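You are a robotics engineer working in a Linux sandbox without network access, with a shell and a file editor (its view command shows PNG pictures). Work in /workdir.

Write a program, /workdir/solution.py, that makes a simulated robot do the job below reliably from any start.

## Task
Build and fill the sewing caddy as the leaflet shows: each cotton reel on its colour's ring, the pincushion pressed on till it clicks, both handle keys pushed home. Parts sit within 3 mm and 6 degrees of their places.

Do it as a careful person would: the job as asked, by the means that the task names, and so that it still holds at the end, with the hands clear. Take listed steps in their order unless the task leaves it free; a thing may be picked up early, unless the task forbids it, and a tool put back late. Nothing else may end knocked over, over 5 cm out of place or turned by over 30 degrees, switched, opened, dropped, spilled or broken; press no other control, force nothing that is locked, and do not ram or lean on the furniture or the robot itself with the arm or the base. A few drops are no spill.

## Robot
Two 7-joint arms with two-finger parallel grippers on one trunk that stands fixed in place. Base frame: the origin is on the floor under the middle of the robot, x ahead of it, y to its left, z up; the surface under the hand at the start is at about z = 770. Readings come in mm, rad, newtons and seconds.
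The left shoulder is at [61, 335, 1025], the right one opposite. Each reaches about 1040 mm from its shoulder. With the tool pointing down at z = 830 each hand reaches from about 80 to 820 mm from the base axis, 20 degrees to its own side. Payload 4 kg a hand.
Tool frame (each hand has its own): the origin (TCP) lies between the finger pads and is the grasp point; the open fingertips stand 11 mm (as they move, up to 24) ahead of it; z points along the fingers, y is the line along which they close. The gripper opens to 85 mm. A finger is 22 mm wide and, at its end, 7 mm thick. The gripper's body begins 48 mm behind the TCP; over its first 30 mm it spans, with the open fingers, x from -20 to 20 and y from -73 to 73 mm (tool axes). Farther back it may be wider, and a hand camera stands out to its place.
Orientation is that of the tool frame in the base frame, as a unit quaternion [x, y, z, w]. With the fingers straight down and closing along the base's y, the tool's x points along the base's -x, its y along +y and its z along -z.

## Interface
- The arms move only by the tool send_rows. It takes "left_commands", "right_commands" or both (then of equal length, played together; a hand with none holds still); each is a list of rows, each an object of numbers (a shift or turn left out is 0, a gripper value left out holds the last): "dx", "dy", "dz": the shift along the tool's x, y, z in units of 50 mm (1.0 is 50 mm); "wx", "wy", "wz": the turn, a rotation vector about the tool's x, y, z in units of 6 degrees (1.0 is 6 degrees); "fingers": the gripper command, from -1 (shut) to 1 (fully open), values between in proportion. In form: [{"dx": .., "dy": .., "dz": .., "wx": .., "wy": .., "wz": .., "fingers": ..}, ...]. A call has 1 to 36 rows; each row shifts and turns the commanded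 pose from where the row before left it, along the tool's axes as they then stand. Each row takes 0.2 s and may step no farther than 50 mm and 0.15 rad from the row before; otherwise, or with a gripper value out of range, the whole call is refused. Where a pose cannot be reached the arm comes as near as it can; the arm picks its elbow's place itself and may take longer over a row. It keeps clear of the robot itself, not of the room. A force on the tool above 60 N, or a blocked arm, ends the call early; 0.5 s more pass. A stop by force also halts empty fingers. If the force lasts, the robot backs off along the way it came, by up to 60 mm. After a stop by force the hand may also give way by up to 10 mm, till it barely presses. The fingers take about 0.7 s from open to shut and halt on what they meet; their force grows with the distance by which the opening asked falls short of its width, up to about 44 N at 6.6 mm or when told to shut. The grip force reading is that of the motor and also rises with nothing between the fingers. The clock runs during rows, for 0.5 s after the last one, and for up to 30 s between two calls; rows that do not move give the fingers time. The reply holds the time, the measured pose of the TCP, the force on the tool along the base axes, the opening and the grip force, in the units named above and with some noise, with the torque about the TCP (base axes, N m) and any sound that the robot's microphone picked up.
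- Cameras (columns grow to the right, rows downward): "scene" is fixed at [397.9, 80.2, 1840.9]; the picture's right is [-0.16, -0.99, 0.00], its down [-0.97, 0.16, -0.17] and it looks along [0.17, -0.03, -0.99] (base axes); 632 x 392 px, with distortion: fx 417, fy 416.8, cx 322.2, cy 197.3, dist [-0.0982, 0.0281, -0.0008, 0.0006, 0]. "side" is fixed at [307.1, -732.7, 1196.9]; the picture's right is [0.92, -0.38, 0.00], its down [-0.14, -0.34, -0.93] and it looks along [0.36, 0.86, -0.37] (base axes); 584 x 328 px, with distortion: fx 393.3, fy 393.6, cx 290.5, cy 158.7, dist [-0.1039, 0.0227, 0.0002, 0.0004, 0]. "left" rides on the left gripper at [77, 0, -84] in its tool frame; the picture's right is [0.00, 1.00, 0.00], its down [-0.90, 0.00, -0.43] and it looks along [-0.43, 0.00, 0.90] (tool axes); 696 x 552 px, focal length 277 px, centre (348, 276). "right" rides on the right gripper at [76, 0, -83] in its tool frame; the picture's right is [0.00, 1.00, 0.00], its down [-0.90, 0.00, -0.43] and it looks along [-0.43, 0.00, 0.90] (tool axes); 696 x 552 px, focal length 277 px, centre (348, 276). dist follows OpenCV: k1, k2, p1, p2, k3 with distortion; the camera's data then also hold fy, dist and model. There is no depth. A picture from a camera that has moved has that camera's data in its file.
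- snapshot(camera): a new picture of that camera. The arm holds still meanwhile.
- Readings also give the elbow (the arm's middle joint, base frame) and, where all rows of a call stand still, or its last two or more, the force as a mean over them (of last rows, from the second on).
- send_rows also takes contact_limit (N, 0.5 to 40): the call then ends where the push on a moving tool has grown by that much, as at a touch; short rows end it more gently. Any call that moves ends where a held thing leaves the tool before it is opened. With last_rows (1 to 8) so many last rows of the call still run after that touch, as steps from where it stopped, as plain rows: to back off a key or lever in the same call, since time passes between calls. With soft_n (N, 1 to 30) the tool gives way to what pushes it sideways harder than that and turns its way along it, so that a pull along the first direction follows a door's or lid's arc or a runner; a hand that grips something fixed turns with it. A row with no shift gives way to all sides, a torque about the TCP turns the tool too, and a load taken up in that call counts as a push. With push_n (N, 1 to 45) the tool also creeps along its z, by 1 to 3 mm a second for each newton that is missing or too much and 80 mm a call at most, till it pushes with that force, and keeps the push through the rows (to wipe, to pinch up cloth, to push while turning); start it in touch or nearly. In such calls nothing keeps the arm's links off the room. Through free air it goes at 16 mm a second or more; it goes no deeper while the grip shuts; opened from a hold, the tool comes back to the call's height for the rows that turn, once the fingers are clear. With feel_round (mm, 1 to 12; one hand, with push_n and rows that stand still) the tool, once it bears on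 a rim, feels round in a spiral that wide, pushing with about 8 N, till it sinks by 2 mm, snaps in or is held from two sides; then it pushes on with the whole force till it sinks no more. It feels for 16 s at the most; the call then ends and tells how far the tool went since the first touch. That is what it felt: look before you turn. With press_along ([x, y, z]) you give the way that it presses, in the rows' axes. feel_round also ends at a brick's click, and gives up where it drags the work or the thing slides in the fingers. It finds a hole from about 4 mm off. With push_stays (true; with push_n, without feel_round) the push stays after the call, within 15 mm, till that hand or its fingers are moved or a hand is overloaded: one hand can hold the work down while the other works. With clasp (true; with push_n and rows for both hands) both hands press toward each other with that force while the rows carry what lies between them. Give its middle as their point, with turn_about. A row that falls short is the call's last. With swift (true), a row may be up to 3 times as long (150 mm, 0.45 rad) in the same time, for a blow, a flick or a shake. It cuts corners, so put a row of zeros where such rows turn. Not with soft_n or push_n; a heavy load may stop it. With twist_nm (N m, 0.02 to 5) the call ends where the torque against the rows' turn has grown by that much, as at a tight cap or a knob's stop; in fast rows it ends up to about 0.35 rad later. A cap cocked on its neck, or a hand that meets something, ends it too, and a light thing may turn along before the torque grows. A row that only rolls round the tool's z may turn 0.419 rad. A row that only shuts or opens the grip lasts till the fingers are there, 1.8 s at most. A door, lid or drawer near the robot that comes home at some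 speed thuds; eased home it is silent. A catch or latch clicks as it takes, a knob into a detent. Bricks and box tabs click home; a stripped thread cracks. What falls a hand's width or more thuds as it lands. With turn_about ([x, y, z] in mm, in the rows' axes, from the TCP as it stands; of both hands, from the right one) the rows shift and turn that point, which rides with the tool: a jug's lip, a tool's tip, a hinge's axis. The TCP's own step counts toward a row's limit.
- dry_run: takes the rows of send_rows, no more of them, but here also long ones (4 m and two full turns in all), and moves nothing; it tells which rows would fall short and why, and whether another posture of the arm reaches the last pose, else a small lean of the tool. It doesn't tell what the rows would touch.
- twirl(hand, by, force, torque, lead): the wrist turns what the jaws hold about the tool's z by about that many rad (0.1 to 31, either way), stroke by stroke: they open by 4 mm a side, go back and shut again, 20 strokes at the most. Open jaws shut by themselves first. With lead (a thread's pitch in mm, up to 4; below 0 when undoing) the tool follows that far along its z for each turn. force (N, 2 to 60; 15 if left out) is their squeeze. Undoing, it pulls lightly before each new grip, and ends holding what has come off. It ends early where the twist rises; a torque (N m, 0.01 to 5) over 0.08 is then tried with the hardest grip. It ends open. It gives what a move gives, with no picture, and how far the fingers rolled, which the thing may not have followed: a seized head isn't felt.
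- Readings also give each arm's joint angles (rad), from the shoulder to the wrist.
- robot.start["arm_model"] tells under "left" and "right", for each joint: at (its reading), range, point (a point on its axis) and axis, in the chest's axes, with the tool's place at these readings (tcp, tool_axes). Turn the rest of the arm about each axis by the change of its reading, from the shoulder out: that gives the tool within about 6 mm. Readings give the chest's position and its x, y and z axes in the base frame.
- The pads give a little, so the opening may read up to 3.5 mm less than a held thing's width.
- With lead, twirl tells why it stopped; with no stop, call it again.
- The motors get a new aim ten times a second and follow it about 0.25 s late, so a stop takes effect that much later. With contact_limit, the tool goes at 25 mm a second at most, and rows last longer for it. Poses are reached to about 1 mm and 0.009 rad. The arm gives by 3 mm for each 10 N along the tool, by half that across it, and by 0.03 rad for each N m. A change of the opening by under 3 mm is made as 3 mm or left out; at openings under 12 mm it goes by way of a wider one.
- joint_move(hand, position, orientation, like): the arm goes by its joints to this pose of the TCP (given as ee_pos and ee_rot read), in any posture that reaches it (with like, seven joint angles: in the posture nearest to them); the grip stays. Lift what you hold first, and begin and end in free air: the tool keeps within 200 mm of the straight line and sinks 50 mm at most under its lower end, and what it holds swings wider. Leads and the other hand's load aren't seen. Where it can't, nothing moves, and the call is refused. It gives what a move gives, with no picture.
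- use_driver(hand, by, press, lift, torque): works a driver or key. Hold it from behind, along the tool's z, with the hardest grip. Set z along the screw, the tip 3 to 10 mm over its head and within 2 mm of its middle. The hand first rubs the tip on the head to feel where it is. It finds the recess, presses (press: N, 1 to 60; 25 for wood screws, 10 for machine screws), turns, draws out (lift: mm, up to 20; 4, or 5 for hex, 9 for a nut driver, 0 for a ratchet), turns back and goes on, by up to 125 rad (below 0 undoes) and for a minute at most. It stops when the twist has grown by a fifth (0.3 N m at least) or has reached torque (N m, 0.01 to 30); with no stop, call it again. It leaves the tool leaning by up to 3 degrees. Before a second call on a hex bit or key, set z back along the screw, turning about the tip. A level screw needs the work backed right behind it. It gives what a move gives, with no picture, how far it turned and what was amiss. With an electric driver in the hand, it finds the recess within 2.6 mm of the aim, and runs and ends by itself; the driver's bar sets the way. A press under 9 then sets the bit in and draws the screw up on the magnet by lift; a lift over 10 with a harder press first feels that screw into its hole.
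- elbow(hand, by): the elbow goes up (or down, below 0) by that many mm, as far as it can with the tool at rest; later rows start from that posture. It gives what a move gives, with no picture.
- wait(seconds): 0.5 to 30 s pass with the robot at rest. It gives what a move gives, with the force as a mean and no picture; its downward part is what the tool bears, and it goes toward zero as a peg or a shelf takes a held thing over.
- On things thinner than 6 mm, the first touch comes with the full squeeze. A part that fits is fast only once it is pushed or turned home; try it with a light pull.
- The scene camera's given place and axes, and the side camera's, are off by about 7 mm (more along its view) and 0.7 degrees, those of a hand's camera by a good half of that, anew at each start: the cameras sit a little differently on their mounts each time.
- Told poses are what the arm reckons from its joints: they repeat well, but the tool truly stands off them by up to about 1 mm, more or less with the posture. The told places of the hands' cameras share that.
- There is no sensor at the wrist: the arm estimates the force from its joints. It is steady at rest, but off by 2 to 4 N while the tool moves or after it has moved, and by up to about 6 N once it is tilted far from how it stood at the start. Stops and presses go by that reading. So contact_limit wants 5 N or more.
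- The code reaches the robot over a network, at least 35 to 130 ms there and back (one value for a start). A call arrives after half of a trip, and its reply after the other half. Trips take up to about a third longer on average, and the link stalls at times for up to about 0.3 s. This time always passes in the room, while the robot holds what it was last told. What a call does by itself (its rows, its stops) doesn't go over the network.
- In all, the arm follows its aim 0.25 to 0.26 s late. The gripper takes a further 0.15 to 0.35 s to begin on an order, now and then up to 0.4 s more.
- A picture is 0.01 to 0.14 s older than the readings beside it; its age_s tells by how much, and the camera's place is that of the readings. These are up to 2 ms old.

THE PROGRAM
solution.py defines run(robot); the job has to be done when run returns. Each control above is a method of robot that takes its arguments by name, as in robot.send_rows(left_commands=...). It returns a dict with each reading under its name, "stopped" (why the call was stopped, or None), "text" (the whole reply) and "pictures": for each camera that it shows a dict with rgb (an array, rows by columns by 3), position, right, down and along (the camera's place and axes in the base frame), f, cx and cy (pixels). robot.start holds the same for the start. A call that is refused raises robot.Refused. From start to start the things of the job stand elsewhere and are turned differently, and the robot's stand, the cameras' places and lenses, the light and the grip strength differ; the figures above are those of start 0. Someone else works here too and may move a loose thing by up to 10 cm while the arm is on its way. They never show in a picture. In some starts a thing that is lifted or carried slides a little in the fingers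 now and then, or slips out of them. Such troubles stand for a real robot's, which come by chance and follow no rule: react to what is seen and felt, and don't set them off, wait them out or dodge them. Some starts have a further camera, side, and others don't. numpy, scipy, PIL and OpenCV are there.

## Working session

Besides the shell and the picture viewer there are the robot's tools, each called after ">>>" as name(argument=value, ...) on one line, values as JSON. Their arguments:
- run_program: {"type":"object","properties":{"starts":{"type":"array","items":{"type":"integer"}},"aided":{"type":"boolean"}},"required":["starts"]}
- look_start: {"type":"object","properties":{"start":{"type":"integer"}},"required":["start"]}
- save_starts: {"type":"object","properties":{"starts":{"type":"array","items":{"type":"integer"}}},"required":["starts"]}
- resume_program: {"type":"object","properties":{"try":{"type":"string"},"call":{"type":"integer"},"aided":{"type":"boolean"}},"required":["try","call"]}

Start 0 reads:
time_s: 0.0
left_ee_pos: [447.0, 107.8, 1047.3]
left_ee_rot: [-0.001, 1.0, 0.0, 0.0]
left_wrist_force: [0.0, 0.0, 0.0]
left_moment: [0.0, 0.0, 0.0]
left_gripper_width: 85.3
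left_grasp_force: 0.1
left_joint angles: [0.101, 0.405, -0.63, 1.426, 0.239, 1.386, 2.405]
left_elbow: [222.2, 319.8, 1413.0]
right_ee_pos: [411.1, -205.7, 1111.7]
right_ee_rot: [0.0, 1.0, 0.0, 0.0]
right_wrist_force: [0.0, 0.0, 0.0]
right_moment: [0.0, 0.0, 0.0]
right_gripper_width: 85.3
right_grasp_force: 0.0
right_joint angles: [-0.562, 0.358, -1.279, 1.471, 0.342, 1.564, 2.44]
right_elbow: [175.1, -413.9, 1420.9]
chest position: [0.1, -0.2, 1024.9]
chest axes: [[1.0, 0.0004, 0.0], [-0.0004, 1.0, 0.0], [0.0, 0.0, 1.0]]
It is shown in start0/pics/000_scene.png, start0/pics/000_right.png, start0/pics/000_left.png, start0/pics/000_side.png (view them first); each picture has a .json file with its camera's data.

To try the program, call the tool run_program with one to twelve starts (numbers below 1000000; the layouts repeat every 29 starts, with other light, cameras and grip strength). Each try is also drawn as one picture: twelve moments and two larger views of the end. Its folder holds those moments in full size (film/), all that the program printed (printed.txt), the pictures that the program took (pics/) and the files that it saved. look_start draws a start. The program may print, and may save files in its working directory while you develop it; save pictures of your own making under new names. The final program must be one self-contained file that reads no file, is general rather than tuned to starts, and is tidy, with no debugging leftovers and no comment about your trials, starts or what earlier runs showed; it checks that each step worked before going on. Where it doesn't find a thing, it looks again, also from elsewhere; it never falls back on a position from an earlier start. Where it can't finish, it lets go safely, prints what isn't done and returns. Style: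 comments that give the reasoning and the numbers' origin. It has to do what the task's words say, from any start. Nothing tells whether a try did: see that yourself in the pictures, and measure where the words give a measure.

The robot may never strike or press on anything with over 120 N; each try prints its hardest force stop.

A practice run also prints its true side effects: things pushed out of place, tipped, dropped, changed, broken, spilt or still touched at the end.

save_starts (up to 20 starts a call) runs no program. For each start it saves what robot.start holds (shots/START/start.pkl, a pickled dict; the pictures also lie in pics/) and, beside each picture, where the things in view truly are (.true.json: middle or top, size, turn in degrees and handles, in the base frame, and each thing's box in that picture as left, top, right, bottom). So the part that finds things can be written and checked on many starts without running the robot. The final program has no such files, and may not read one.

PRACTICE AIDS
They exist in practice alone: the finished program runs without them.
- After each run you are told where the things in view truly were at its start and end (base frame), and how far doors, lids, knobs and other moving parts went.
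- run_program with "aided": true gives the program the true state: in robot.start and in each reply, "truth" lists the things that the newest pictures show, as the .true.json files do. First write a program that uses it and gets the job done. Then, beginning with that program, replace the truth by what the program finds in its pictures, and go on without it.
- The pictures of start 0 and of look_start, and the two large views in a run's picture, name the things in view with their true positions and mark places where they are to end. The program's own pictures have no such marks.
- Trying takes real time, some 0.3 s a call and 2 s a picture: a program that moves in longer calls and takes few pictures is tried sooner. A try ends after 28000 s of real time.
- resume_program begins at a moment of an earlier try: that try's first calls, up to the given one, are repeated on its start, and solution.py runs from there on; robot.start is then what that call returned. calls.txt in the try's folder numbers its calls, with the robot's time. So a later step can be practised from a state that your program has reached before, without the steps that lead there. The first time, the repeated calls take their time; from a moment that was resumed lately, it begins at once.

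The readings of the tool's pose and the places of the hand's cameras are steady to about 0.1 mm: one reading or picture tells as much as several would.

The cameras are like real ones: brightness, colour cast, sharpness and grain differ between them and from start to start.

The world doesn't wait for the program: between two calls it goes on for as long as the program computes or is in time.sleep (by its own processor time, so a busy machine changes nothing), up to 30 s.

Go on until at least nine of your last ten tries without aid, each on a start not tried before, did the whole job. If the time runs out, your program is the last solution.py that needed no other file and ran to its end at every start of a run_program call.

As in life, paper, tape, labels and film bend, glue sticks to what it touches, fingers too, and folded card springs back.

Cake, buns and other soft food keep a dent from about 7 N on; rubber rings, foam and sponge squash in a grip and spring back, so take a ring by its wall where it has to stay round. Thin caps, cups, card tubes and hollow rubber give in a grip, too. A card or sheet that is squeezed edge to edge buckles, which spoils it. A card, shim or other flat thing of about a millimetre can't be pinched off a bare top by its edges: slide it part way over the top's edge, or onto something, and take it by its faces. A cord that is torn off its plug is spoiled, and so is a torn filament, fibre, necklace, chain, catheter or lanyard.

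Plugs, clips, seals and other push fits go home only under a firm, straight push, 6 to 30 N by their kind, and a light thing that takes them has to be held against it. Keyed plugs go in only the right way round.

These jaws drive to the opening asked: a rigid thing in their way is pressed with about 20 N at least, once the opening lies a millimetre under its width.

```bash
cd /workdir; ls -laR . | head -60; for f in start0/pics/*.json; do echo $f; cat $f; echo; done; nproc; python3 -c "import cv2, scipy, numpy; print(cv2.__version__, scipy.__version__, numpy.__version__)"; python3 --version
```

```text
.:
total 16
drwxr-xr-x  4 agent agent 4096 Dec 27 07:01 .
drwxr-xr-x 22 root  root  4096 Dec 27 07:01 ..
drwxr-xr-x  2 agent agent 4096 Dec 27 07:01 pics
drwxr-xr-x  3 agent agent 4096 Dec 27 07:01 start0

./pics:
total 8
drwxr-xr-x 2 agent agent 4096 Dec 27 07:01 .
drwxr-xr-x 4 agent agent 4096 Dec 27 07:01 ..

./start0:
total 12
drwxr-xr-x 3 agent agent 4096 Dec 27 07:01 .
drwxr-xr-x 4 agent agent 4096 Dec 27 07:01 ..
drwxr-xr-x 2 agent agent 4096 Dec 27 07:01 pics

./start0/pics:
total 1552
drwxr-xr-x 2 agent agent   4096 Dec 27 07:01 .
drwxr-xr-x 3 agent agent   4096 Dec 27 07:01 ..
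-rw-r--r-- 1 agent agent    194 Jan  1  1970 000_left.json
-rw-r--r-- 1 agent agent 437159 Jan  1  1970 000_left.png
-rw-r--r-- 1 agent agent    192 Jan  1  1970 000_right.json
-rw-r--r-- 1 agent agent 437457 Jan  1  1970 000_right.png
-rw-r--r-- 1 agent agent    275 Jan  1  1970 000_scene.json
-rw-r--r-- 1 agent agent 387227 Jan  1  1970 000_scene.png
-rw-r--r-- 1 agent agent    272 Jan  1  1970 000_side.json
-rw-r--r-- 1 agent agent 295510 Jan  1  1970 000_side.png
start0/pics/000_left.json
{"position": [371.4, 106.8, 1131.4], "right": [-0.0014, 1.0, -0.0001], "down": [0.9022, 0.0014, 0.4313], "along": [0.4314, 0.0005, -0.9022], "f": 276.8, "cx": 348.0, "cy": 276.0, "age_s": 0.047}
start0/pics/000_right.json
{"position": [336.1, -205.9, 1194.0], "right": [-0.0011, 1.0, 0.0002], "down": [0.902, 0.0008, 0.4319], "along": [0.4319, 0.0007, -0.902], "f": 276.8, "cx": 348.0, "cy": 276.0, "age_s": 0.028}
start0/pics/000_scene.json
{"position": [397.9, 80.2, 1840.9], "right": [-0.1589, -0.9873, 0.0], "down": [-0.9727, 0.1565, -0.1714], "along": [0.1692, -0.0272, -0.9852], "f": 417.0, "cx": 322.2, "cy": 197.3, "fy": 416.8, "dist": [-0.0982, 0.0281, -0.0008, 0.0006, 0], "model": "radial", "age_s": 0.045}
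start0/pics/000_side.json
{"position": [307.1, -732.7, 1196.9], "right": [0.924, -0.3823, 0.0], "down": [-0.1406, -0.3397, -0.93], "along": [0.3556, 0.8593, -0.3676], "f": 393.3, "cx": 290.5, "cy": 158.7, "fy": 393.6, "dist": [-0.1039, 0.0227, 0.0002, 0.0004, 0], "model": "radial", "age_s": 0.022}
2
4.12.0 1.16.1 2.3.5
Python 3.13.15
```

View /workdir/start0/pics/000_scene.png

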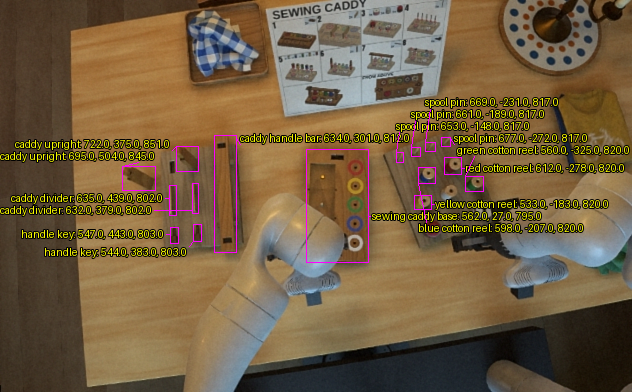

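View /workdir/start0/pics/000_right.png

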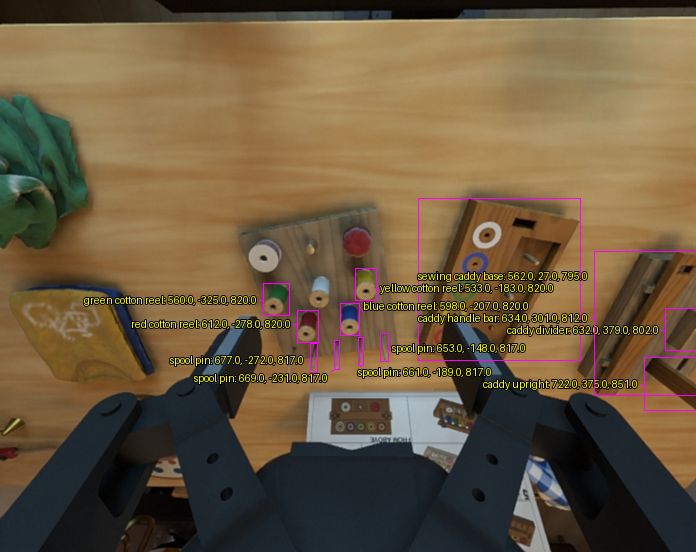

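View /workdir/start0/pics/000_left.png

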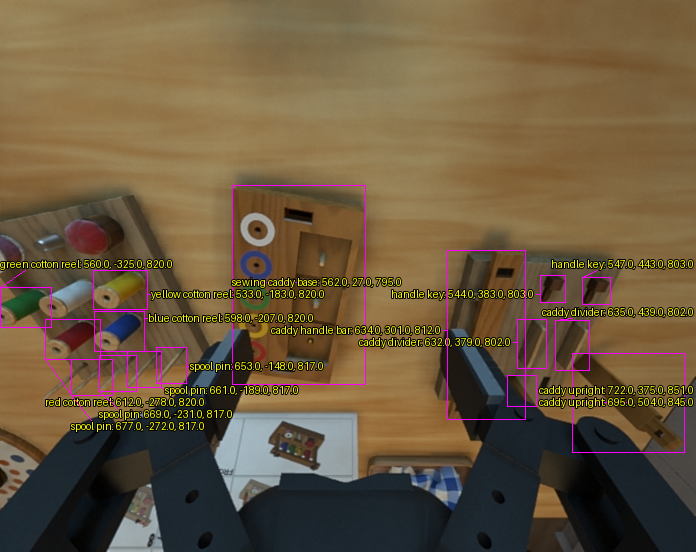

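View /workdir/start0/pics/000_side.png

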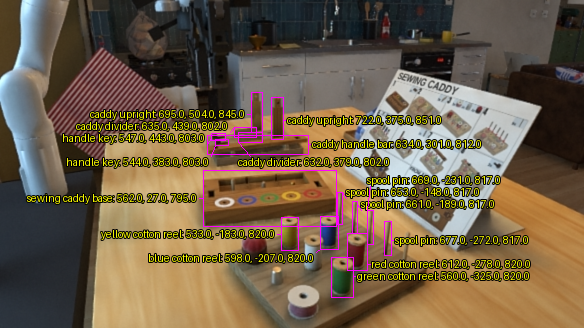

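>>> save_starts(starts=[0,1,2,3,4,5,6,7,8,9,10,11,12,13,14,15,16,17,18,19])

```text
shots/0: start.pkl, pics/000_scene.true.json, pics/000_right.true.json, pics/000_left.true.json, pics/000_side.true.json
shots/1: start.pkl, pics/000_scene.true.json, pics/000_right.true.json, pics/000_left.true.json, pics/000_side.true.json
shots/2: start.pkl, pics/000_scene.true.json, pics/000_right.true.json, pics/000_left.true.json, pics/000_side.true.json
shots/3: start.pkl, pics/000_scene.true.json, pics/000_right.true.json, pics/000_left.true.json, pics/000_side.true.json
shots/4: start.pkl, pics/000_scene.true.json, pics/000_right.true.json, pics/000_left.true.json, pics/000_side.true.json
shots/5: start.pkl, pics/000_scene.true.json, pics/000_right.true.json, pics/000_left.true.json, pics/000_side.true.json
shots/6: start.pkl, pics/000_scene.true.json, pics/000_right.true.json, pics/000_left.true.json, pics/000_side.true.json
shots/7: start.pkl, pics/000_scene.true.json, pics/000_right.true.json, pics/000_left.true.json, pics/000_side.true.json
shots/8: start.pkl, pics/000_scene.true.json, pics/000_right.true.json, pics/000_left.true.json, pics/000_side.true.json
shots/9: start.pkl, pics/000_scene.true.json, pics/000_right.true.json, pics/000_left.true.json, pics/000_side.true.json
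shots/10: start.pkl, pics/000_scene.true.json, pics/000_right.true.json, pics/000_left.true.json, pics/000_side.true.json
shots/11: start.pkl, pics/000_scene.true.json, pics/000_right.true.json, pics/000_left.true.json, pics/000_side.true.json
shots/12: start.pkl, pics/000_scene.true.json, pics/000_right.true.json, pics/000_left.true.json, pics/000_side.true.json
shots/13: start.pkl, pics/000_scene.true.json, pics/000_right.true.json, pics/000_left.true.json, pics/000_side.true.json
shots/14: start.pkl, pics/000_scene.true.json, pics/000_right.true.json, pics/000_left.true.json, pics/000_side.true.json
shots/15: start.pkl, pics/000_scene.true.json, pics/000_right.true.json, pics/000_left.true.json, pics/000_side.true.json
shots/16: start.pkl, pics/000_scene.true.json, pics/000_right.true.json, pics/000_left.true.json, pics/000_side.true.json
shots/17: start.pkl, pics/000_scene.true.json, pics/000_right.true.json, pics/000_left.true.json, pics/000_side.true.json
shots/18: start.pkl, pics/000_scene.true.json, pics/000_right.true.json, pics/000_left.true.json, pics/000_side.true.json
shots/19: start.pkl, pics/000_scene.true.json, pics/000_right.true.json, pics/000_left.true.json, pics/000_side.true.json
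```

>>> save_starts(starts=[20,21,22,23,24,25,26,27,28])

```text
shots/20: start.pkl, pics/000_scene.true.json, pics/000_right.true.json, pics/000_left.true.json, pics/000_side.true.json
shots/21: start.pkl, pics/000_scene.true.json, pics/000_right.true.json, pics/000_left.true.json, pics/000_side.true.json
shots/22: start.pkl, pics/000_scene.true.json, pics/000_right.true.json, pics/000_left.true.json, pics/000_side.true.json
shots/23: start.pkl, pics/000_scene.true.json, pics/000_right.true.json, pics/000_left.true.json, pics/000_side.true.json
shots/24: start.pkl, pics/000_scene.true.json, pics/000_right.true.json, pics/000_left.true.json, pics/000_side.true.json
shots/25: start.pkl, pics/000_scene.true.json, pics/000_right.true.json, pics/000_left.true.json, pics/000_side.true.json
shots/26: start.pkl, pics/000_scene.true.json, pics/000_right.true.json, pics/000_left.true.json, pics/000_side.true.json
shots/27: start.pkl, pics/000_scene.true.json, pics/000_right.true.json, pics/000_left.true.json, pics/000_side.true.json
shots/28: start.pkl, pics/000_scene.true.json, pics/000_right.true.json, pics/000_left.true.json, pics/000_side.true.json
```

```bash
cd /workdir; ls -R shots/0; for f in shots/0/pics/*.true.json; do echo $f; python3 -c "
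import json,sys
d=json.load(open('$f'))
print(type(d))
for x in (d if isinstance(d,list) else d.items()): print(x)
"; done; python3 -c "
import pickle
d=pickle.load(open('shots/0/start.pkl','rb'))
for k,v in d.items():
    if k=='pictures':
        for c,p in v.items(): print(c,{a:(b if a!='rgb' else b.shape) for a,b in p.items()})
    else: print(k,v)
"
```

```text
shots/0:
pics
start.pkl

shots/0/pics:
000_left.json
000_left.png
000_left.true.json
000_right.json
000_right.png
000_right.true.json
000_scene.json
000_scene.png
000_scene.true.json
000_side.json
000_side.png
000_side.true.json
shots/0/pics/000_left.true.json
<class 'dict'>
('time_s', 0.0)
('things', [{'name': 'sewing caddy base', 'centre': [562.0, 27.0, 795.0], 'size': [280.0, 156.0, 50.0], 'yaw': 170.0, 'tilt': 0, 'foot_top_z': [770.0, 820.0], 'box': [232, 185, 365, 384]}, {'name': 'caddy divider', 'centre': [635.0, 439.0, 802.0], 'size': [5.0, 73.0, 36.0], 'yaw': -93.0, 'tilt': 0, 'foot_top_z': [784.0, 820.0], 'box': [555, 320, 589, 370]}, {'name': 'caddy upright', 'centre': [695.0, 504.0, 845.0], 'size': [12.0, 32.0, 151.0], 'yaw': -114.0, 'tilt': 0, 'foot_top_z': [770.0, 921.0], 'box': [572, 353, 684, 452]}, {'name': 'handle key', 'centre': [547.0, 443.0, 803.0], 'size': [40.0, 16.0, 15.0], 'yaw': -3.0, 'tilt': 0, 'foot_top_z': [796.0, 811.0], 'box': [582, 277, 610, 304]}, {'name': 'caddy divider', 'centre': [632.0, 379.0, 802.0], 'size': [5.0, 73.0, 36.0], 'yaw': -93.0, 'tilt': 0, 'foot_top_z': [784.0, 820.0], 'box': [517, 319, 546, 368]}, {'name': 'caddy upright', 'centre': [722.0, 375.0, 851.0], 'size': [12.0, 32.0, 151.0], 'yaw': -93.0, 'tilt': 0, 'foot_top_z': [776.0, 927.0], 'box': [507, 375, 536, 406]}, {'name': 'handle key', 'centre': [544.0, 383.0, 803.0], 'size': [40.0, 16.0, 15.0], 'yaw': -3.0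, 'tilt': 0, 'foot_top_z': [796.0, 811.0], 'box': [540, 275, 565, 302]}, {'name': 'caddy handle bar', 'centre': [634.0, 301.0, 812.0], 'size': [296.0, 34.0, 12.0], 'yaw': -3.0, 'tilt': 0, 'foot_top_z': [806.0, 818.0], 'box': [447, 250, 525, 419]}, {'name': 'spool pin', 'centre': [653.0, -148.0, 817.0], 'size': [6.0, 6.0, 85.0], 'yaw': -79.0, 'tilt': 0, 'foot_top_z': [775.0, 860.0], 'box': [156, 347, 186, 383]}, {'name': 'red cotton reel', 'centre': [612.0, -278.0, 820.0], 'size': [30.0, 29.0, 52.0], 'yaw': -79.0, 'tilt': 0, 'foot_top_z': [794.0, 846.0], 'box': [45, 319, 100, 359]}, {'name': 'spool pin', 'centre': [661.0, -189.0, 817.0], 'size': [6.0, 6.0, 85.0], 'yaw': -79.0, 'tilt': 0, 'foot_top_z': [775.0, 860.0], 'box': [127, 351, 161, 387]}, {'name': 'yellow cotton reel', 'centre': [533.0, -183.0, 820.0], 'size': [30.0, 29.0, 52.0], 'yaw': -79.0, 'tilt': 0, 'foot_top_z': [794.0, 846.0], 'box': [93, 270, 147, 309]}, {'name': 'spool pin', 'centre': [669.0, -231.0, 817.0], 'size': [6.0, 6.0, 85.0], 'yaw': -79.0, 'tilt': 0, 'foot_top_z': [775.0, 860.0], 'box': [99, 355, 136, 391]}, {'name': 'green cotton reel', 'centre': [560.0, -325.0, 820.0], 'size': [30.0, 29.0, 52.0], 'yaw': -79.0, 'tilt': 0, 'foot_top_z': [794.0, 846.0], 'box': [0, 287, 51, 327]}, {'name': 'spool pin', 'centre': [677.0, -272.0, 817.0], 'size': [6.0, 6.0, 85.0], 'yaw': -79.0, 'tilt': 0, 'foot_top_z': [775.0, 860.0], 'box': [71, 359, 112, 395]}, {'name': 'blue cotton reel', 'centre': [598.0, -207.0, 820.0], 'size': [30.0, 29.0, 52.0], 'yaw': -79.0, 'tilt': 0, 'foot_top_z': [794.0, 846.0], 'box': [94, 311, 144, 351]}])
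shots/0/pics/000_right.true.json
<class 'dict'>
('time_s', 0.0)
('things', [{'name': 'sewing caddy base', 'centre': [562.0, 27.0, 795.0], 'size': [280.0, 156.0, 50.0], 'yaw': 170.0, 'tilt': 0, 'foot_top_z': [770.0, 820.0], 'box': [418, 198, 580, 360]}, {'name': 'caddy divider', 'centre': [635.0, 439.0, 802.0], 'size': [5.0, 73.0, 36.0], 'yaw': -93.0, 'tilt': 0, 'foot_top_z': [784.0, 820.0]}, {'name': 'caddy upright', 'centre': [695.0, 504.0, 845.0], 'size': [12.0, 32.0, 151.0], 'yaw': -114.0, 'tilt': 0, 'foot_top_z': [770.0, 921.0]}, {'name': 'handle key', 'centre': [547.0, 443.0, 803.0], 'size': [40.0, 16.0, 15.0], 'yaw': -3.0, 'tilt': 0, 'foot_top_z': [796.0, 811.0]}, {'name': 'caddy divider', 'centre': [632.0, 379.0, 802.0], 'size': [5.0, 73.0, 36.0], 'yaw': -93.0, 'tilt': 0, 'foot_top_z': [784.0, 820.0], 'box': [665, 308, 696, 350]}, {'name': 'caddy upright', 'centre': [722.0, 375.0, 851.0], 'size': [12.0, 32.0, 151.0], 'yaw': -93.0, 'tilt': 0, 'foot_top_z': [776.0, 927.0], 'box': [644, 357, 696, 410]}, {'name': 'handle key', 'centre': [544.0, 383.0, 803.0], 'size': [40.0, 16.0, 15.0], 'yaw': -3.0, 'tilt': 0, 'foot_top_z': [796.0, 811.0]}, {'name': 'caddy handle bar', 'centre': [634.0, 301.0, 812.0], 'size': [296.0, 34.0, 12.0], 'yaw': -3.0, 'tilt': 0, 'foot_top_z': [806.0, 818.0], 'box': [594, 251, 696, 395]}, {'name': 'spool pin', 'centre': [653.0, -148.0, 817.0], 'size': [6.0, 6.0, 85.0], 'yaw': -79.0, 'tilt': 0, 'foot_top_z': [775.0, 860.0], 'box': [380, 333, 388, 361]}, {'name': 'red cotton reel', 'centre': [612.0, -278.0, 820.0], 'size': [30.0, 29.0, 52.0], 'yaw': -79.0, 'tilt': 0, 'foot_top_z': [794.0, 846.0], 'box': [297, 310, 318, 342]}, {'name': 'spool pin', 'centre': [661.0, -189.0, 817.0], 'size': [6.0, 6.0, 85.0], 'yaw': -79.0, 'tilt': 0, 'foot_top_z': [775.0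, 860.0], 'box': [358, 337, 363, 365]}, {'name': 'yellow cotton reel', 'centre': [533.0, -183.0, 820.0], 'size': [30.0, 29.0, 52.0], 'yaw': -79.0, 'tilt': 0, 'foot_top_z': [794.0, 846.0], 'box': [355, 268, 376, 300]}, {'name': 'spool pin', 'centre': [669.0, -231.0, 817.0], 'size': [6.0, 6.0, 85.0], 'yaw': -79.0, 'tilt': 0, 'foot_top_z': [775.0, 860.0], 'box': [334, 340, 339, 369]}, {'name': 'green cotton reel', 'centre': [560.0, -325.0, 820.0], 'size': [30.0, 29.0, 52.0], 'yaw': -79.0, 'tilt': 0, 'foot_top_z': [794.0, 846.0], 'box': [263, 283, 289, 315]}, {'name': 'spool pin', 'centre': [677.0, -272.0, 817.0], 'size': [6.0, 6.0, 85.0], 'yaw': -79.0, 'tilt': 0, 'foot_top_z': [775.0, 860.0], 'box': [310, 343, 317, 372]}, {'name': 'blue cotton reel', 'centre': [598.0, -207.0, 820.0], 'size': [30.0, 29.0, 52.0], 'yaw': -79.0, 'tilt': 0, 'foot_top_z': [794.0, 846.0], 'box': [340, 303, 359, 335]}])
shots/0/pics/000_scene.true.json
<class 'dict'>
('time_s', 0.0)
('things', [{'name': 'sewing caddy base', 'centre': [562.0, 27.0, 795.0], 'size': [280.0, 156.0, 50.0], 'yaw': 170.0, 'tilt': 0, 'foot_top_z': [770.0, 820.0], 'box': [306, 149, 368, 262]}, {'name': 'caddy divider', 'centre': [635.0, 439.0, 802.0], 'size': [5.0, 73.0, 36.0], 'yaw': -93.0, 'tilt': 0, 'foot_top_z': [784.0, 820.0], 'box': [169, 185, 176, 215]}, {'name': 'caddy upright', 'centre': [695.0, 504.0, 845.0], 'size': [12.0, 32.0, 151.0], 'yaw': -114.0, 'tilt': 0, 'foot_top_z': [770.0, 921.0], 'box': [122, 166, 155, 190]}, {'name': 'handle key', 'centre': [547.0, 443.0, 803.0], 'size': [40.0, 16.0, 15.0], 'yaw': -3.0, 'tilt': 0, 'foot_top_z': [796.0, 811.0], 'box': [170, 227, 178, 243]}, {'name': 'caddy divider', 'centre': [632.0, 379.0, 802.0], 'size': [5.0, 73.0, 36.0], 'yaw': -93.0, 'tilt': 0, 'foot_top_z': [784.0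, 820.0], 'box': [192, 183, 198, 213]}, {'name': 'caddy upright', 'centre': [722.0, 375.0, 851.0], 'size': [12.0, 32.0, 151.0], 'yaw': -93.0, 'tilt': 0, 'foot_top_z': [776.0, 927.0], 'box': [176, 146, 198, 171]}, {'name': 'handle key', 'centre': [544.0, 383.0, 803.0], 'size': [40.0, 16.0, 15.0], 'yaw': -3.0, 'tilt': 0, 'foot_top_z': [796.0, 811.0], 'box': [193, 224, 201, 241]}, {'name': 'caddy handle bar', 'centre': [634.0, 301.0, 812.0], 'size': [296.0, 34.0, 12.0], 'yaw': -3.0, 'tilt': 0, 'foot_top_z': [806.0, 818.0], 'box': [214, 135, 236, 252]}, {'name': 'spool pin', 'centre': [653.0, -148.0, 817.0], 'size': [6.0, 6.0, 85.0], 'yaw': -79.0, 'tilt': 0, 'foot_top_z': [775.0, 860.0], 'box': [396, 152, 403, 162]}, {'name': 'red cotton reel', 'centre': [612.0, -278.0, 820.0], 'size': [30.0, 29.0, 52.0], 'yaw': -79.0, 'tilt': 0, 'foot_top_z': [794.0, 846.0], 'box': [444, 157, 461, 174]}, {'name': 'spool pin', 'centre': [661.0, -189.0, 817.0], 'size': [6.0, 6.0, 85.0], 'yaw': -79.0, 'tilt': 0, 'foot_top_z': [775.0, 860.0], 'box': [411, 147, 420, 156]}, {'name': 'yellow cotton reel', 'centre': [533.0, -183.0, 820.0], 'size': [30.0, 29.0, 52.0], 'yaw': -79.0, 'tilt': 0, 'foot_top_z': [794.0, 846.0], 'box': [414, 195, 431, 209]}, {'name': 'spool pin', 'centre': [669.0, -231.0, 817.0], 'size': [6.0, 6.0, 85.0], 'yaw': -79.0, 'tilt': 0, 'foot_top_z': [775.0, 860.0], 'box': [425, 142, 435, 151]}, {'name': 'green cotton reel', 'centre': [560.0, -325.0, 820.0], 'size': [30.0, 29.0, 52.0], 'yaw': -79.0, 'tilt': 0, 'foot_top_z': [794.0, 846.0], 'box': [465, 176, 483, 191]}, {'name': 'spool pin', 'centre': [677.0, -272.0, 817.0], 'size': [6.0, 6.0, 85.0], 'yaw': -79.0, 'tilt': 0, 'foot_top_z': [775.0, 860.0], 'box': [441, 137, 450, 146]}, {'name': 'blue cotton reel', 'centre': [598.0,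 -207.0, 820.0], 'size': [30.0, 29.0, 52.0], 'yaw': -79.0, 'tilt': 0, 'foot_top_z': [794.0, 846.0], 'box': [418, 167, 435, 183]}])
shots/0/pics/000_side.true.json
<class 'dict'>
('time_s', 0.0)
('things', [{'name': 'sewing caddy base', 'centre': [562.0, 27.0, 795.0], 'size': [280.0, 156.0, 50.0], 'yaw': 170.0, 'tilt': 0, 'foot_top_z': [770.0, 820.0], 'box': [203, 170, 336, 226]}, {'name': 'caddy divider', 'centre': [635.0, 439.0, 802.0], 'size': [5.0, 73.0, 36.0], 'yaw': -93.0, 'tilt': 0, 'foot_top_z': [784.0, 820.0], 'box': [234, 127, 256, 137]}, {'name': 'caddy upright', 'centre': [695.0, 504.0, 845.0], 'size': [12.0, 32.0, 151.0], 'yaw': -114.0, 'tilt': 0, 'foot_top_z': [770.0, 921.0], 'box': [251, 92, 262, 132]}, {'name': 'handle key', 'centre': [547.0, 443.0, 803.0], 'size': [40.0, 16.0, 15.0], 'yaw': -3.0, 'tilt': 0, 'foot_top_z': [796.0, 811.0], 'box': [211, 133, 225, 140]}, {'name': 'caddy divider', 'centre': [632.0, 379.0, 802.0], 'size': [5.0, 73.0, 36.0], 'yaw': -93.0, 'tilt': 0, 'foot_top_z': [784.0, 820.0], 'box': [238, 132, 262, 142]}, {'name': 'caddy upright', 'centre': [722.0, 375.0, 851.0], 'size': [12.0, 32.0, 151.0], 'yaw': -93.0, 'tilt': 0, 'foot_top_z': [776.0, 927.0], 'box': [271, 97, 283, 139]}, {'name': 'handle key', 'centre': [544.0, 383.0, 803.0], 'size': [40.0, 16.0, 15.0], 'yaw': -3.0, 'tilt': 0, 'foot_top_z': [796.0, 811.0], 'box': [215, 139, 228, 145]}, {'name': 'caddy handle bar', 'centre': [634.0, 301.0, 812.0], 'size': [296.0, 34.0, 12.0], 'yaw': -3.0, 'tilt': 0, 'foot_top_z': [806.0, 818.0], 'box': [207, 135, 308, 154]}, {'name': 'spool pin', 'centre': [653.0, -148.0, 817.0], 'size': [6.0, 6.0, 85.0], 'yaw': -79.0, 'tilt': 0, 'foot_top_z': [775.0, 860.0], 'box': [337, 192, 342, 224]}, {'name': 'red cotton reel', 'centre': [612.0, -278.0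, 820.0], 'size': [30.0, 29.0, 52.0], 'yaw': -79.0, 'tilt': 0, 'foot_top_z': [794.0, 846.0], 'box': [347, 233, 367, 270]}, {'name': 'spool pin', 'centre': [661.0, -189.0, 817.0], 'size': [6.0, 6.0, 85.0], 'yaw': -79.0, 'tilt': 0, 'foot_top_z': [775.0, 860.0], 'box': [352, 201, 357, 233]}, {'name': 'yellow cotton reel', 'centre': [533.0, -183.0, 820.0], 'size': [30.0, 29.0, 52.0], 'yaw': -79.0, 'tilt': 0, 'foot_top_z': [794.0, 846.0], 'box': [281, 217, 298, 250]}, {'name': 'spool pin', 'centre': [669.0, -231.0, 817.0], 'size': [6.0, 6.0, 85.0], 'yaw': -79.0, 'tilt': 0, 'foot_top_z': [775.0, 860.0], 'box': [367, 210, 373, 244]}, {'name': 'green cotton reel', 'centre': [560.0, -325.0, 820.0], 'size': [30.0, 29.0, 52.0], 'yaw': -79.0, 'tilt': 0, 'foot_top_z': [794.0, 846.0], 'box': [331, 257, 353, 297]}, {'name': 'spool pin', 'centre': [677.0, -272.0, 817.0], 'size': [6.0, 6.0, 85.0], 'yaw': -79.0, 'tilt': 0, 'foot_top_z': [775.0, 860.0], 'box': [384, 221, 391, 255]}, {'name': 'blue cotton reel', 'centre': [598.0, -207.0, 820.0], 'size': [30.0, 29.0, 52.0], 'yaw': -79.0, 'tilt': 0, 'foot_top_z': [794.0, 846.0], 'box': [320, 216, 338, 249]}])
stopped None
text time_s: 0.0
left_ee_pos: [447.0, 107.8, 1047.3]
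left_ee_rot: [-0.001, 1.0, 0.0, 0.0]
left_wrist_force: [0.0, 0.0, 0.0]
left_moment: [0.0, 0.0, 0.0]
left_gripper_width: 85.3
left_grasp_force: 0.1
left_joint angles: [0.101, 0.405, -0.63, 1.426, 0.239, 1.386, 2.405]
left_elbow: [222.2, 319.8, 1413.0]
right_ee_pos: [411.1, -205.7, 1111.7]
right_ee_rot: [0.0, 1.0, 0.0, 0.0]
right_wrist_force: [0.0, 0.0, 0.0]
right_moment: [0.0, 0.0, 0.0]
right_gripper_width: 85.3
right_grasp_force: 0.0
right_joint angles: [-0.562, 0.358, -1.279, 1.471, 0.342, 1.564, 2.44]
right_elbow: [175.1, -413.9, 1420.9]
chest position: [0.1, -0.2, 1024.9]
chest axes: [[1.0, 0.0004, 0.0], [-0.0004, 1.0, 0.0], [0.0, 0.0, 1.0]]
time_s 0.0
left_ee_pos [447.0, 107.8, 1047.3]
left_ee_rot [-0.001, 1.0, 0.0, 0.0]
left_wrist_force [0.0, 0.0, 0.0]
left_moment [0.0, 0.0, 0.0]
left_gripper_width 85.3
left_grasp_force 0.1
left_joint angles [0.101, 0.405, -0.63, 1.426, 0.239, 1.386, 2.405]
left_elbow [222.2, 319.8, 1413.0]
right_ee_pos [411.1, -205.7, 1111.7]
right_ee_rot [0.0, 1.0, 0.0, 0.0]
right_wrist_force [0.0, 0.0, 0.0]
right_moment [0.0, 0.0, 0.0]
right_gripper_width 85.3
right_grasp_force 0.0
right_joint angles [-0.562, 0.358, -1.279, 1.471, 0.342, 1.564, 2.44]
right_elbow [175.1, -413.9, 1420.9]
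chest position [0.1, -0.2, 1024.9]
chest axes [[1.0, 0.0004, 0.0], [-0.0004, 1.0, 0.0], [0.0, 0.0, 1.0]]
scene {'position': array([ 397.9,   80.2, 1840.9]), 'right': array([-0.1589, -0.9873,  0.    ]), 'down': array([-0.9727,  0.1565, -0.1714]), 'along': array([ 0.1692, -0.0272, -0.9852]), 'f': 417.0, 'cx': 322.2, 'cy': 197.3, 'fy': 416.8, 'dist': array([-0.0982,  0.0281, -0.0008,  0.0006,  0.    ]), 'model': 'radial', 'age_s': 0.045, 'rgb': (392, 632, 3)}
right {'position': array([ 336.1, -205.9, 1194. ]), 'right': array([-1.1e-03,  1.0e+00,  2.0e-04]), 'down': array([9.020e-01, 8.000e-04, 4.319e-01]), 'along': array([ 4.319e-01,  7.000e-04, -9.020e-01]), 'f': 276.8, 'cx': 348.0, 'cy': 276.0, 'age_s': 0.028, 'rgb': (552, 696, 3)}
left {'position': array([ 371.4,  106.8, 1131.4]), 'right': array([-1.4e-03,  1.0e+00, -1.0e-04]), 'down': array([0.9022, 0.0014, 0.4313]), 'along': array([ 4.314e-01,  5.000e-04, -9.022e-01]), 'f': 276.8, 'cx': 348.0, 'cy': 276.0, 'age_s': 0.047, 'rgb': (552, 696, 3)}
side {'position': array([ 307.1, -732.7, 1196.9]), 'right': array([ 0.924 , -0.3823,  0.    ]), 'down': array([-0.1406, -0.3397, -0.93  ]), 'along': array([ 0.3556,  0.8593, -0.3676]), 'f': 393.3, 'cx': 290.5, 'cy': 158.7, 'fy': 393.6, 'dist': array([-0.1039,  0.0227,  0.0002,  0.0004,  0.    ]), 'model': 'radial', 'age_s': 0.022, 'rgb': (328, 584, 3)}
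arm_model {'left': {'at': [0.1014, 0.40509, -0.62971, 1.42663, 0.23876, 1.38614, 2.40471], 'range': [[-3.05433, 3.05433], [-2.19911, 2.19911], [-3.05433, 3.05433], [0.03491, 2.53073], [-3.05433, 3.05433], [-2.04204, 2.04204], [-3.05433, 3.05433]], 'point': [[60.0, 330.0, -128.4], [60.5, 335.3, 0.0], [143.7, 333.3, 193.3], [222.2, 320.1, 388.2], [370.1, 177.8, 351.5], [447.2, 107.7, 332.1], [447.2, 107.6, 164.6]], 'axis': [[0.0, 0.0, -1.0], [0.1013, 0.9949, 0.0], [0.3922, -0.0399, 0.919], [0.6203, 0.7492, -0.2322], [0.7286, -0.66, -0.1832], [0.6715, 0.7411, 0.0004], [0.0005, 0.0001, -1.0]], 'slides': [False, False, False, False, False, False, False], 'tcp': [447.2, 107.6, 22.6], 'tool_axes': [[-1.0, -0.0006, -0.0005], [-0.0006, 1.0, 0.0001], [0.0005, 0.0001, -1.0]]}, 'right': {'at': [-0.56165, 0.35832, -1.27915, 1.47044, 0.34261, 1.56329, 2.44049], 'range': [[-3.05433, 3.05433], [-2.19911, 2.19911], [-3.05433, 3.05433], [0.03491, 2.53073], [-3.05433, 3.05433], [-2.04204, 2.04204], [-3.05433, 3.05433]], 'point': [[60.0, -330.0, -128.4], [57.1, -334.6, 0.0], [116.2, -379.3, 197.0], [174.8, -414.0, 396.2], [330.2, -274.9, 396.9], [411.0, -206.4, 396.3], [411.0, -206.2, 228.8]], 'axis': [[0.0, 0.0, 1.0], [0.5326, 0.8464, 0.0], [-0.2969, 0.1868, -0.9365], [-0.606, 0.7211, 0.336], [-0.764, -0.6451, 0.0065], [-0.6451, 0.7641, 0.0], [-0.0007, -0.0006, 1.0]], 'slides': [False, False, False, False, False, False, False], 'tcp': [411.1, -206.1, 86.8], 'tool_axes': [[-1.0, -0.0001, -0.0007], [-0.0001, 1.0, 0.0006], [0.0007, 0.0006, -1.0]]}}
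```

```bash
cd /workdir; mkdir -p tmp; python3 -c "
import pickle,cv2,numpy as np
d=pickle.load(open('shots/0/start.pkl','rb'))
for c,p in d['pictures'].items():
    im=p['rgb'][:,:,::-1]
    cv2.imwrite(f'tmp/s0_{c}.png',cv2.resize(im,None,fx=2.5,fy=2.5,interpolation=cv2.INTER_CUBIC))
ims=[]
for s in range(29):
    d=pickle.load(open(f'shots/{s}/start.pkl','rb'))
    im=d['pictures']['scene']['rgb'][:,:,::-1].copy()
    print(s,list(d['pictures']),im.shape,d['pictures']['left']['rgb'].shape,d['pictures']['left']['f'],d['pictures']['right']['f'],d['pictures']['scene']['position'],d['left_ee_pos'],d['right_ee_pos'],d['chest position'])
    im=cv2.resize(im,(632,392))
    cv2.putText(im,str(s),(10,30),0,1,(0,0,255),2)
    ims.append(im)
ims.append(ims[0]*0)
for k in range(0,30,6):
    cv2.imwrite(f'tmp/m{k//6}.png',np.vstack([np.hstack(ims[k:k+3]),np.hstack(ims[k+3:k+6])]))
"
```

```text
0 ['scene', 'right', 'left', 'side'] (392, 632, 3) (552, 696, 3) 276.8 276.8 [ 397.9   80.2 1840.9] [447.0, 107.8, 1047.3] [411.1, -205.7, 1111.7] [0.1, -0.2, 1024.9]
1 ['scene', 'right', 'left', 'side'] (392, 632, 3) (552, 696, 3) 276.8 276.8 [ 354.3  297.2 1821.8] [434.3, 150.6, 1120.7] [427.6, -168.1, 1122.7] [0.1, -0.0, 1025.0]
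2 ['scene', 'right', 'left', 'side'] (392, 632, 3) (552, 696, 3) 276.8 276.8 [ 481.7 -151.5 1832.9] [370.5, 69.5, 1129.2] [454.7, -297.2, 1107.0] [0.1, 0.0, 1024.6]
3 ['scene', 'right', 'left', 'side'] (392, 632, 3) (552, 696, 3) 276.8 276.8 [ 194.   328.4 2107.4] [454.2, 73.7, 1068.9] [455.0, -297.3, 1030.4] [0.1, 0.1, 1024.9]
4 ['scene', 'right', 'left', 'side'] (392, 632, 3) (552, 696, 3) 276.8 276.8 [ 378.2 -156.9 1800.4] [442.4, 122.5, 1059.8] [383.4, -254.4, 1113.9] [-0.1, 0.0, 1024.8]
5 ['scene', 'right', 'left', 'side'] (392, 632, 3) (552, 696, 3) 276.8 276.8 [ 301.5  280.7 1796.5] [507.8, 193.6, 1032.7] [505.7, -196.0, 1031.7] [-0.1, 0.1, 1024.8]
6 ['scene', 'right', 'left', 'side'] (392, 632, 3) (552, 696, 3) 276.8 276.8 [ 377.4  174.7 1845.6] [502.0, 209.1, 1026.2] [475.2, -263.9, 1056.8] [-0.3, 0.1, 1024.8]
7 ['scene', 'right', 'left', 'side'] (392, 632, 3) (552, 696, 3) 276.8 276.8 [ 427.7  142.7 1837.5] [420.4, 187.1, 1085.0] [428.9, -165.3, 1115.3] [0.1, 0.1, 1024.6]
8 ['scene', 'right', 'left', 'side'] (392, 632, 3) (552, 696, 3) 276.8 276.8 [ 346.1  167.3 1826.5] [432.5, 154.8, 1090.5] [480.3, -255.1, 1073.9] [-0.0, -0.2, 1024.7]
9 ['scene', 'right', 'left', 'side'] (392, 632, 3) (552, 696, 3) 276.8 276.8 [ 221.2  286.4 2149.4] [520.2, 154.7, 1022.4] [540.7, -375.0, 1025.8] [-0.1, -0.1, 1024.8]
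10 ['scene', 'right', 'left', 'side'] (392, 632, 3) (552, 696, 3) 276.8 276.8 [ 261.2  279.5 1816.1] [524.1, 144.1, 1036.4] [480.1, -254.3, 1077.1] [-0.0, -0.2, 1024.8]
11 ['scene', 'right', 'left', 'side'] (392, 632, 3) (552, 696, 3) 276.8 276.8 [ 390.3   -2.8 1854.2] [451.9, 82.7, 1044.4] [471.1, -363.5, 1031.1] [-0.1, 0.1, 1024.8]
12 ['scene', 'right', 'left', 'side'] (392, 632, 3) (552, 696, 3) 276.8 276.8 [ 356.7  100.6 1818.1] [540.6, 58.8, 1109.3] [428.9, -334.1, 1066.4] [-0.0, -0.1, 1024.9]
13 ['scene', 'right', 'left', 'side'] (392, 632, 3) (552, 696, 3) 276.8 276.8 [ 345.6  223.8 1805.7] [448.8, 103.5, 1103.1] [397.9, -230.4, 1116.6] [0.0, -0.0, 1024.8]
14 ['scene', 'right', 'left', 'side'] (392, 632, 3) (552, 696, 3) 276.8 276.8 [ 280.1  103.3 2160.6] [539.8, 60.4, 1082.1] [425.9, -337.7, 1107.4] [-0.0, -0.1, 1024.9]
15 ['scene', 'right', 'left', 'side'] (392, 632, 3) (552, 696, 3) 276.8 276.8 [ 328.  137. 1806.] [431.2, 160.6, 1062.7] [429.8, -164.6, 1120.2] [-0.3, -0.1, 1024.7]
16 ['scene', 'right', 'left', 'side'] (392, 632, 3) (552, 696, 3) 276.8 276.8 [ 207.9  172.3 2133.1] [522.7, 148.0, 1028.2] [450.4, -304.2, 1055.9] [-0.1, 0.1, 1024.8]
17 ['scene', 'right', 'left', 'side'] (392, 632, 3) (552, 696, 3) 276.8 276.8 [ 369.5  153.1 1837.3] [439.1, 136.3, 1102.6] [465.9, -279.6, 1049.6] [-0.1, -0.1, 1024.9]
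18 ['scene', 'right', 'left', 'side'] (392, 632, 3) (552, 696, 3) 276.8 276.8 [ 159.    58.4 2126.8] [450.6, 91.5, 1048.8] [417.7, -348.3, 1088.9] [-0.2, -0.0, 1024.9]
19 ['scene', 'right', 'left', 'side'] (392, 632, 3) (552, 696, 3) 276.8 276.8 [ 246.8   41.6 2150.4] [451.6, 86.6, 1037.0] [406.5, -215.4, 1097.8] [-0.0, -0.0, 1024.9]
20 ['scene', 'right', 'left', 'side'] (392, 632, 3) (552, 696, 3) 276.8 276.8 [ 223.4  102.3 2153.3] [440.8, 130.1, 1094.6] [457.6, -293.7, 1098.4] [-0.1, 0.1, 1024.8]
21 ['scene', 'right', 'left', 'side'] (392, 632, 3) (552, 696, 3) 276.8 276.8 [ 4.2870e+02 -3.0000e-01  1.8349e+03] [446.7, 109.9, 1094.4] [433.1, -329.7, 1075.0] [-0.0, -0.1, 1024.9]
22 ['scene', 'right', 'left', 'side'] (392, 632, 3) (552, 696, 3) 276.8 276.8 [ 394.3   94.7 1828.4] [446.4, 110.2, 1099.3] [441.0, -317.5, 1068.0] [-0.0, -0.0, 1024.7]
23 ['scene', 'right', 'left', 'side'] (392, 632, 3) (552, 696, 3) 276.8 276.8 [ 373.    59.  1835.5] [536.9, 84.1, 1019.9] [476.2, -262.3, 1085.3] [0.2, -0.1, 1024.6]
24 ['scene', 'right', 'left', 'side'] (392, 632, 3) (552, 696, 3) 276.8 276.8 [ 392.6  116.  1831.9] [440.1, 132.9, 1118.4] [399.7, -227.3, 1094.3] [-0.1, 0.1, 1024.8]
25 ['scene', 'right', 'left', 'side'] (392, 632, 3) (552, 696, 3) 276.8 276.8 [ 385.7  263.  1807.4] [438.8, 137.8, 1098.0] [412.2, -204.3, 1076.1] [-0.1, 0.2, 1024.7]
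26 ['scene', 'right', 'left', 'side'] (392, 632, 3) (552, 696, 3) 276.8 276.8 [ 236.2   38.4 2155. ] [433.0, 154.8, 1073.4] [495.0, -224.8, 1061.2] [-0.1, 0.0, 1024.7]
27 ['scene', 'right', 'left', 'side'] (392, 632, 3) (552, 696, 3) 276.8 276.8 [ 547.6   86.2 1839.9] [451.1, 92.6, 1048.2] [464.3, -282.4, 1070.9] [-0.1, 0.0, 1024.7]
28 ['scene', 'right', 'left', 'side'] (392, 632, 3) (552, 696, 3) 276.8 276.8 [ 247.9   93.  2165.1] [434.6, 150.0, 1103.5] [459.6, -290.0, 1053.1] [-0.1, -0.1, 1024.9]
```

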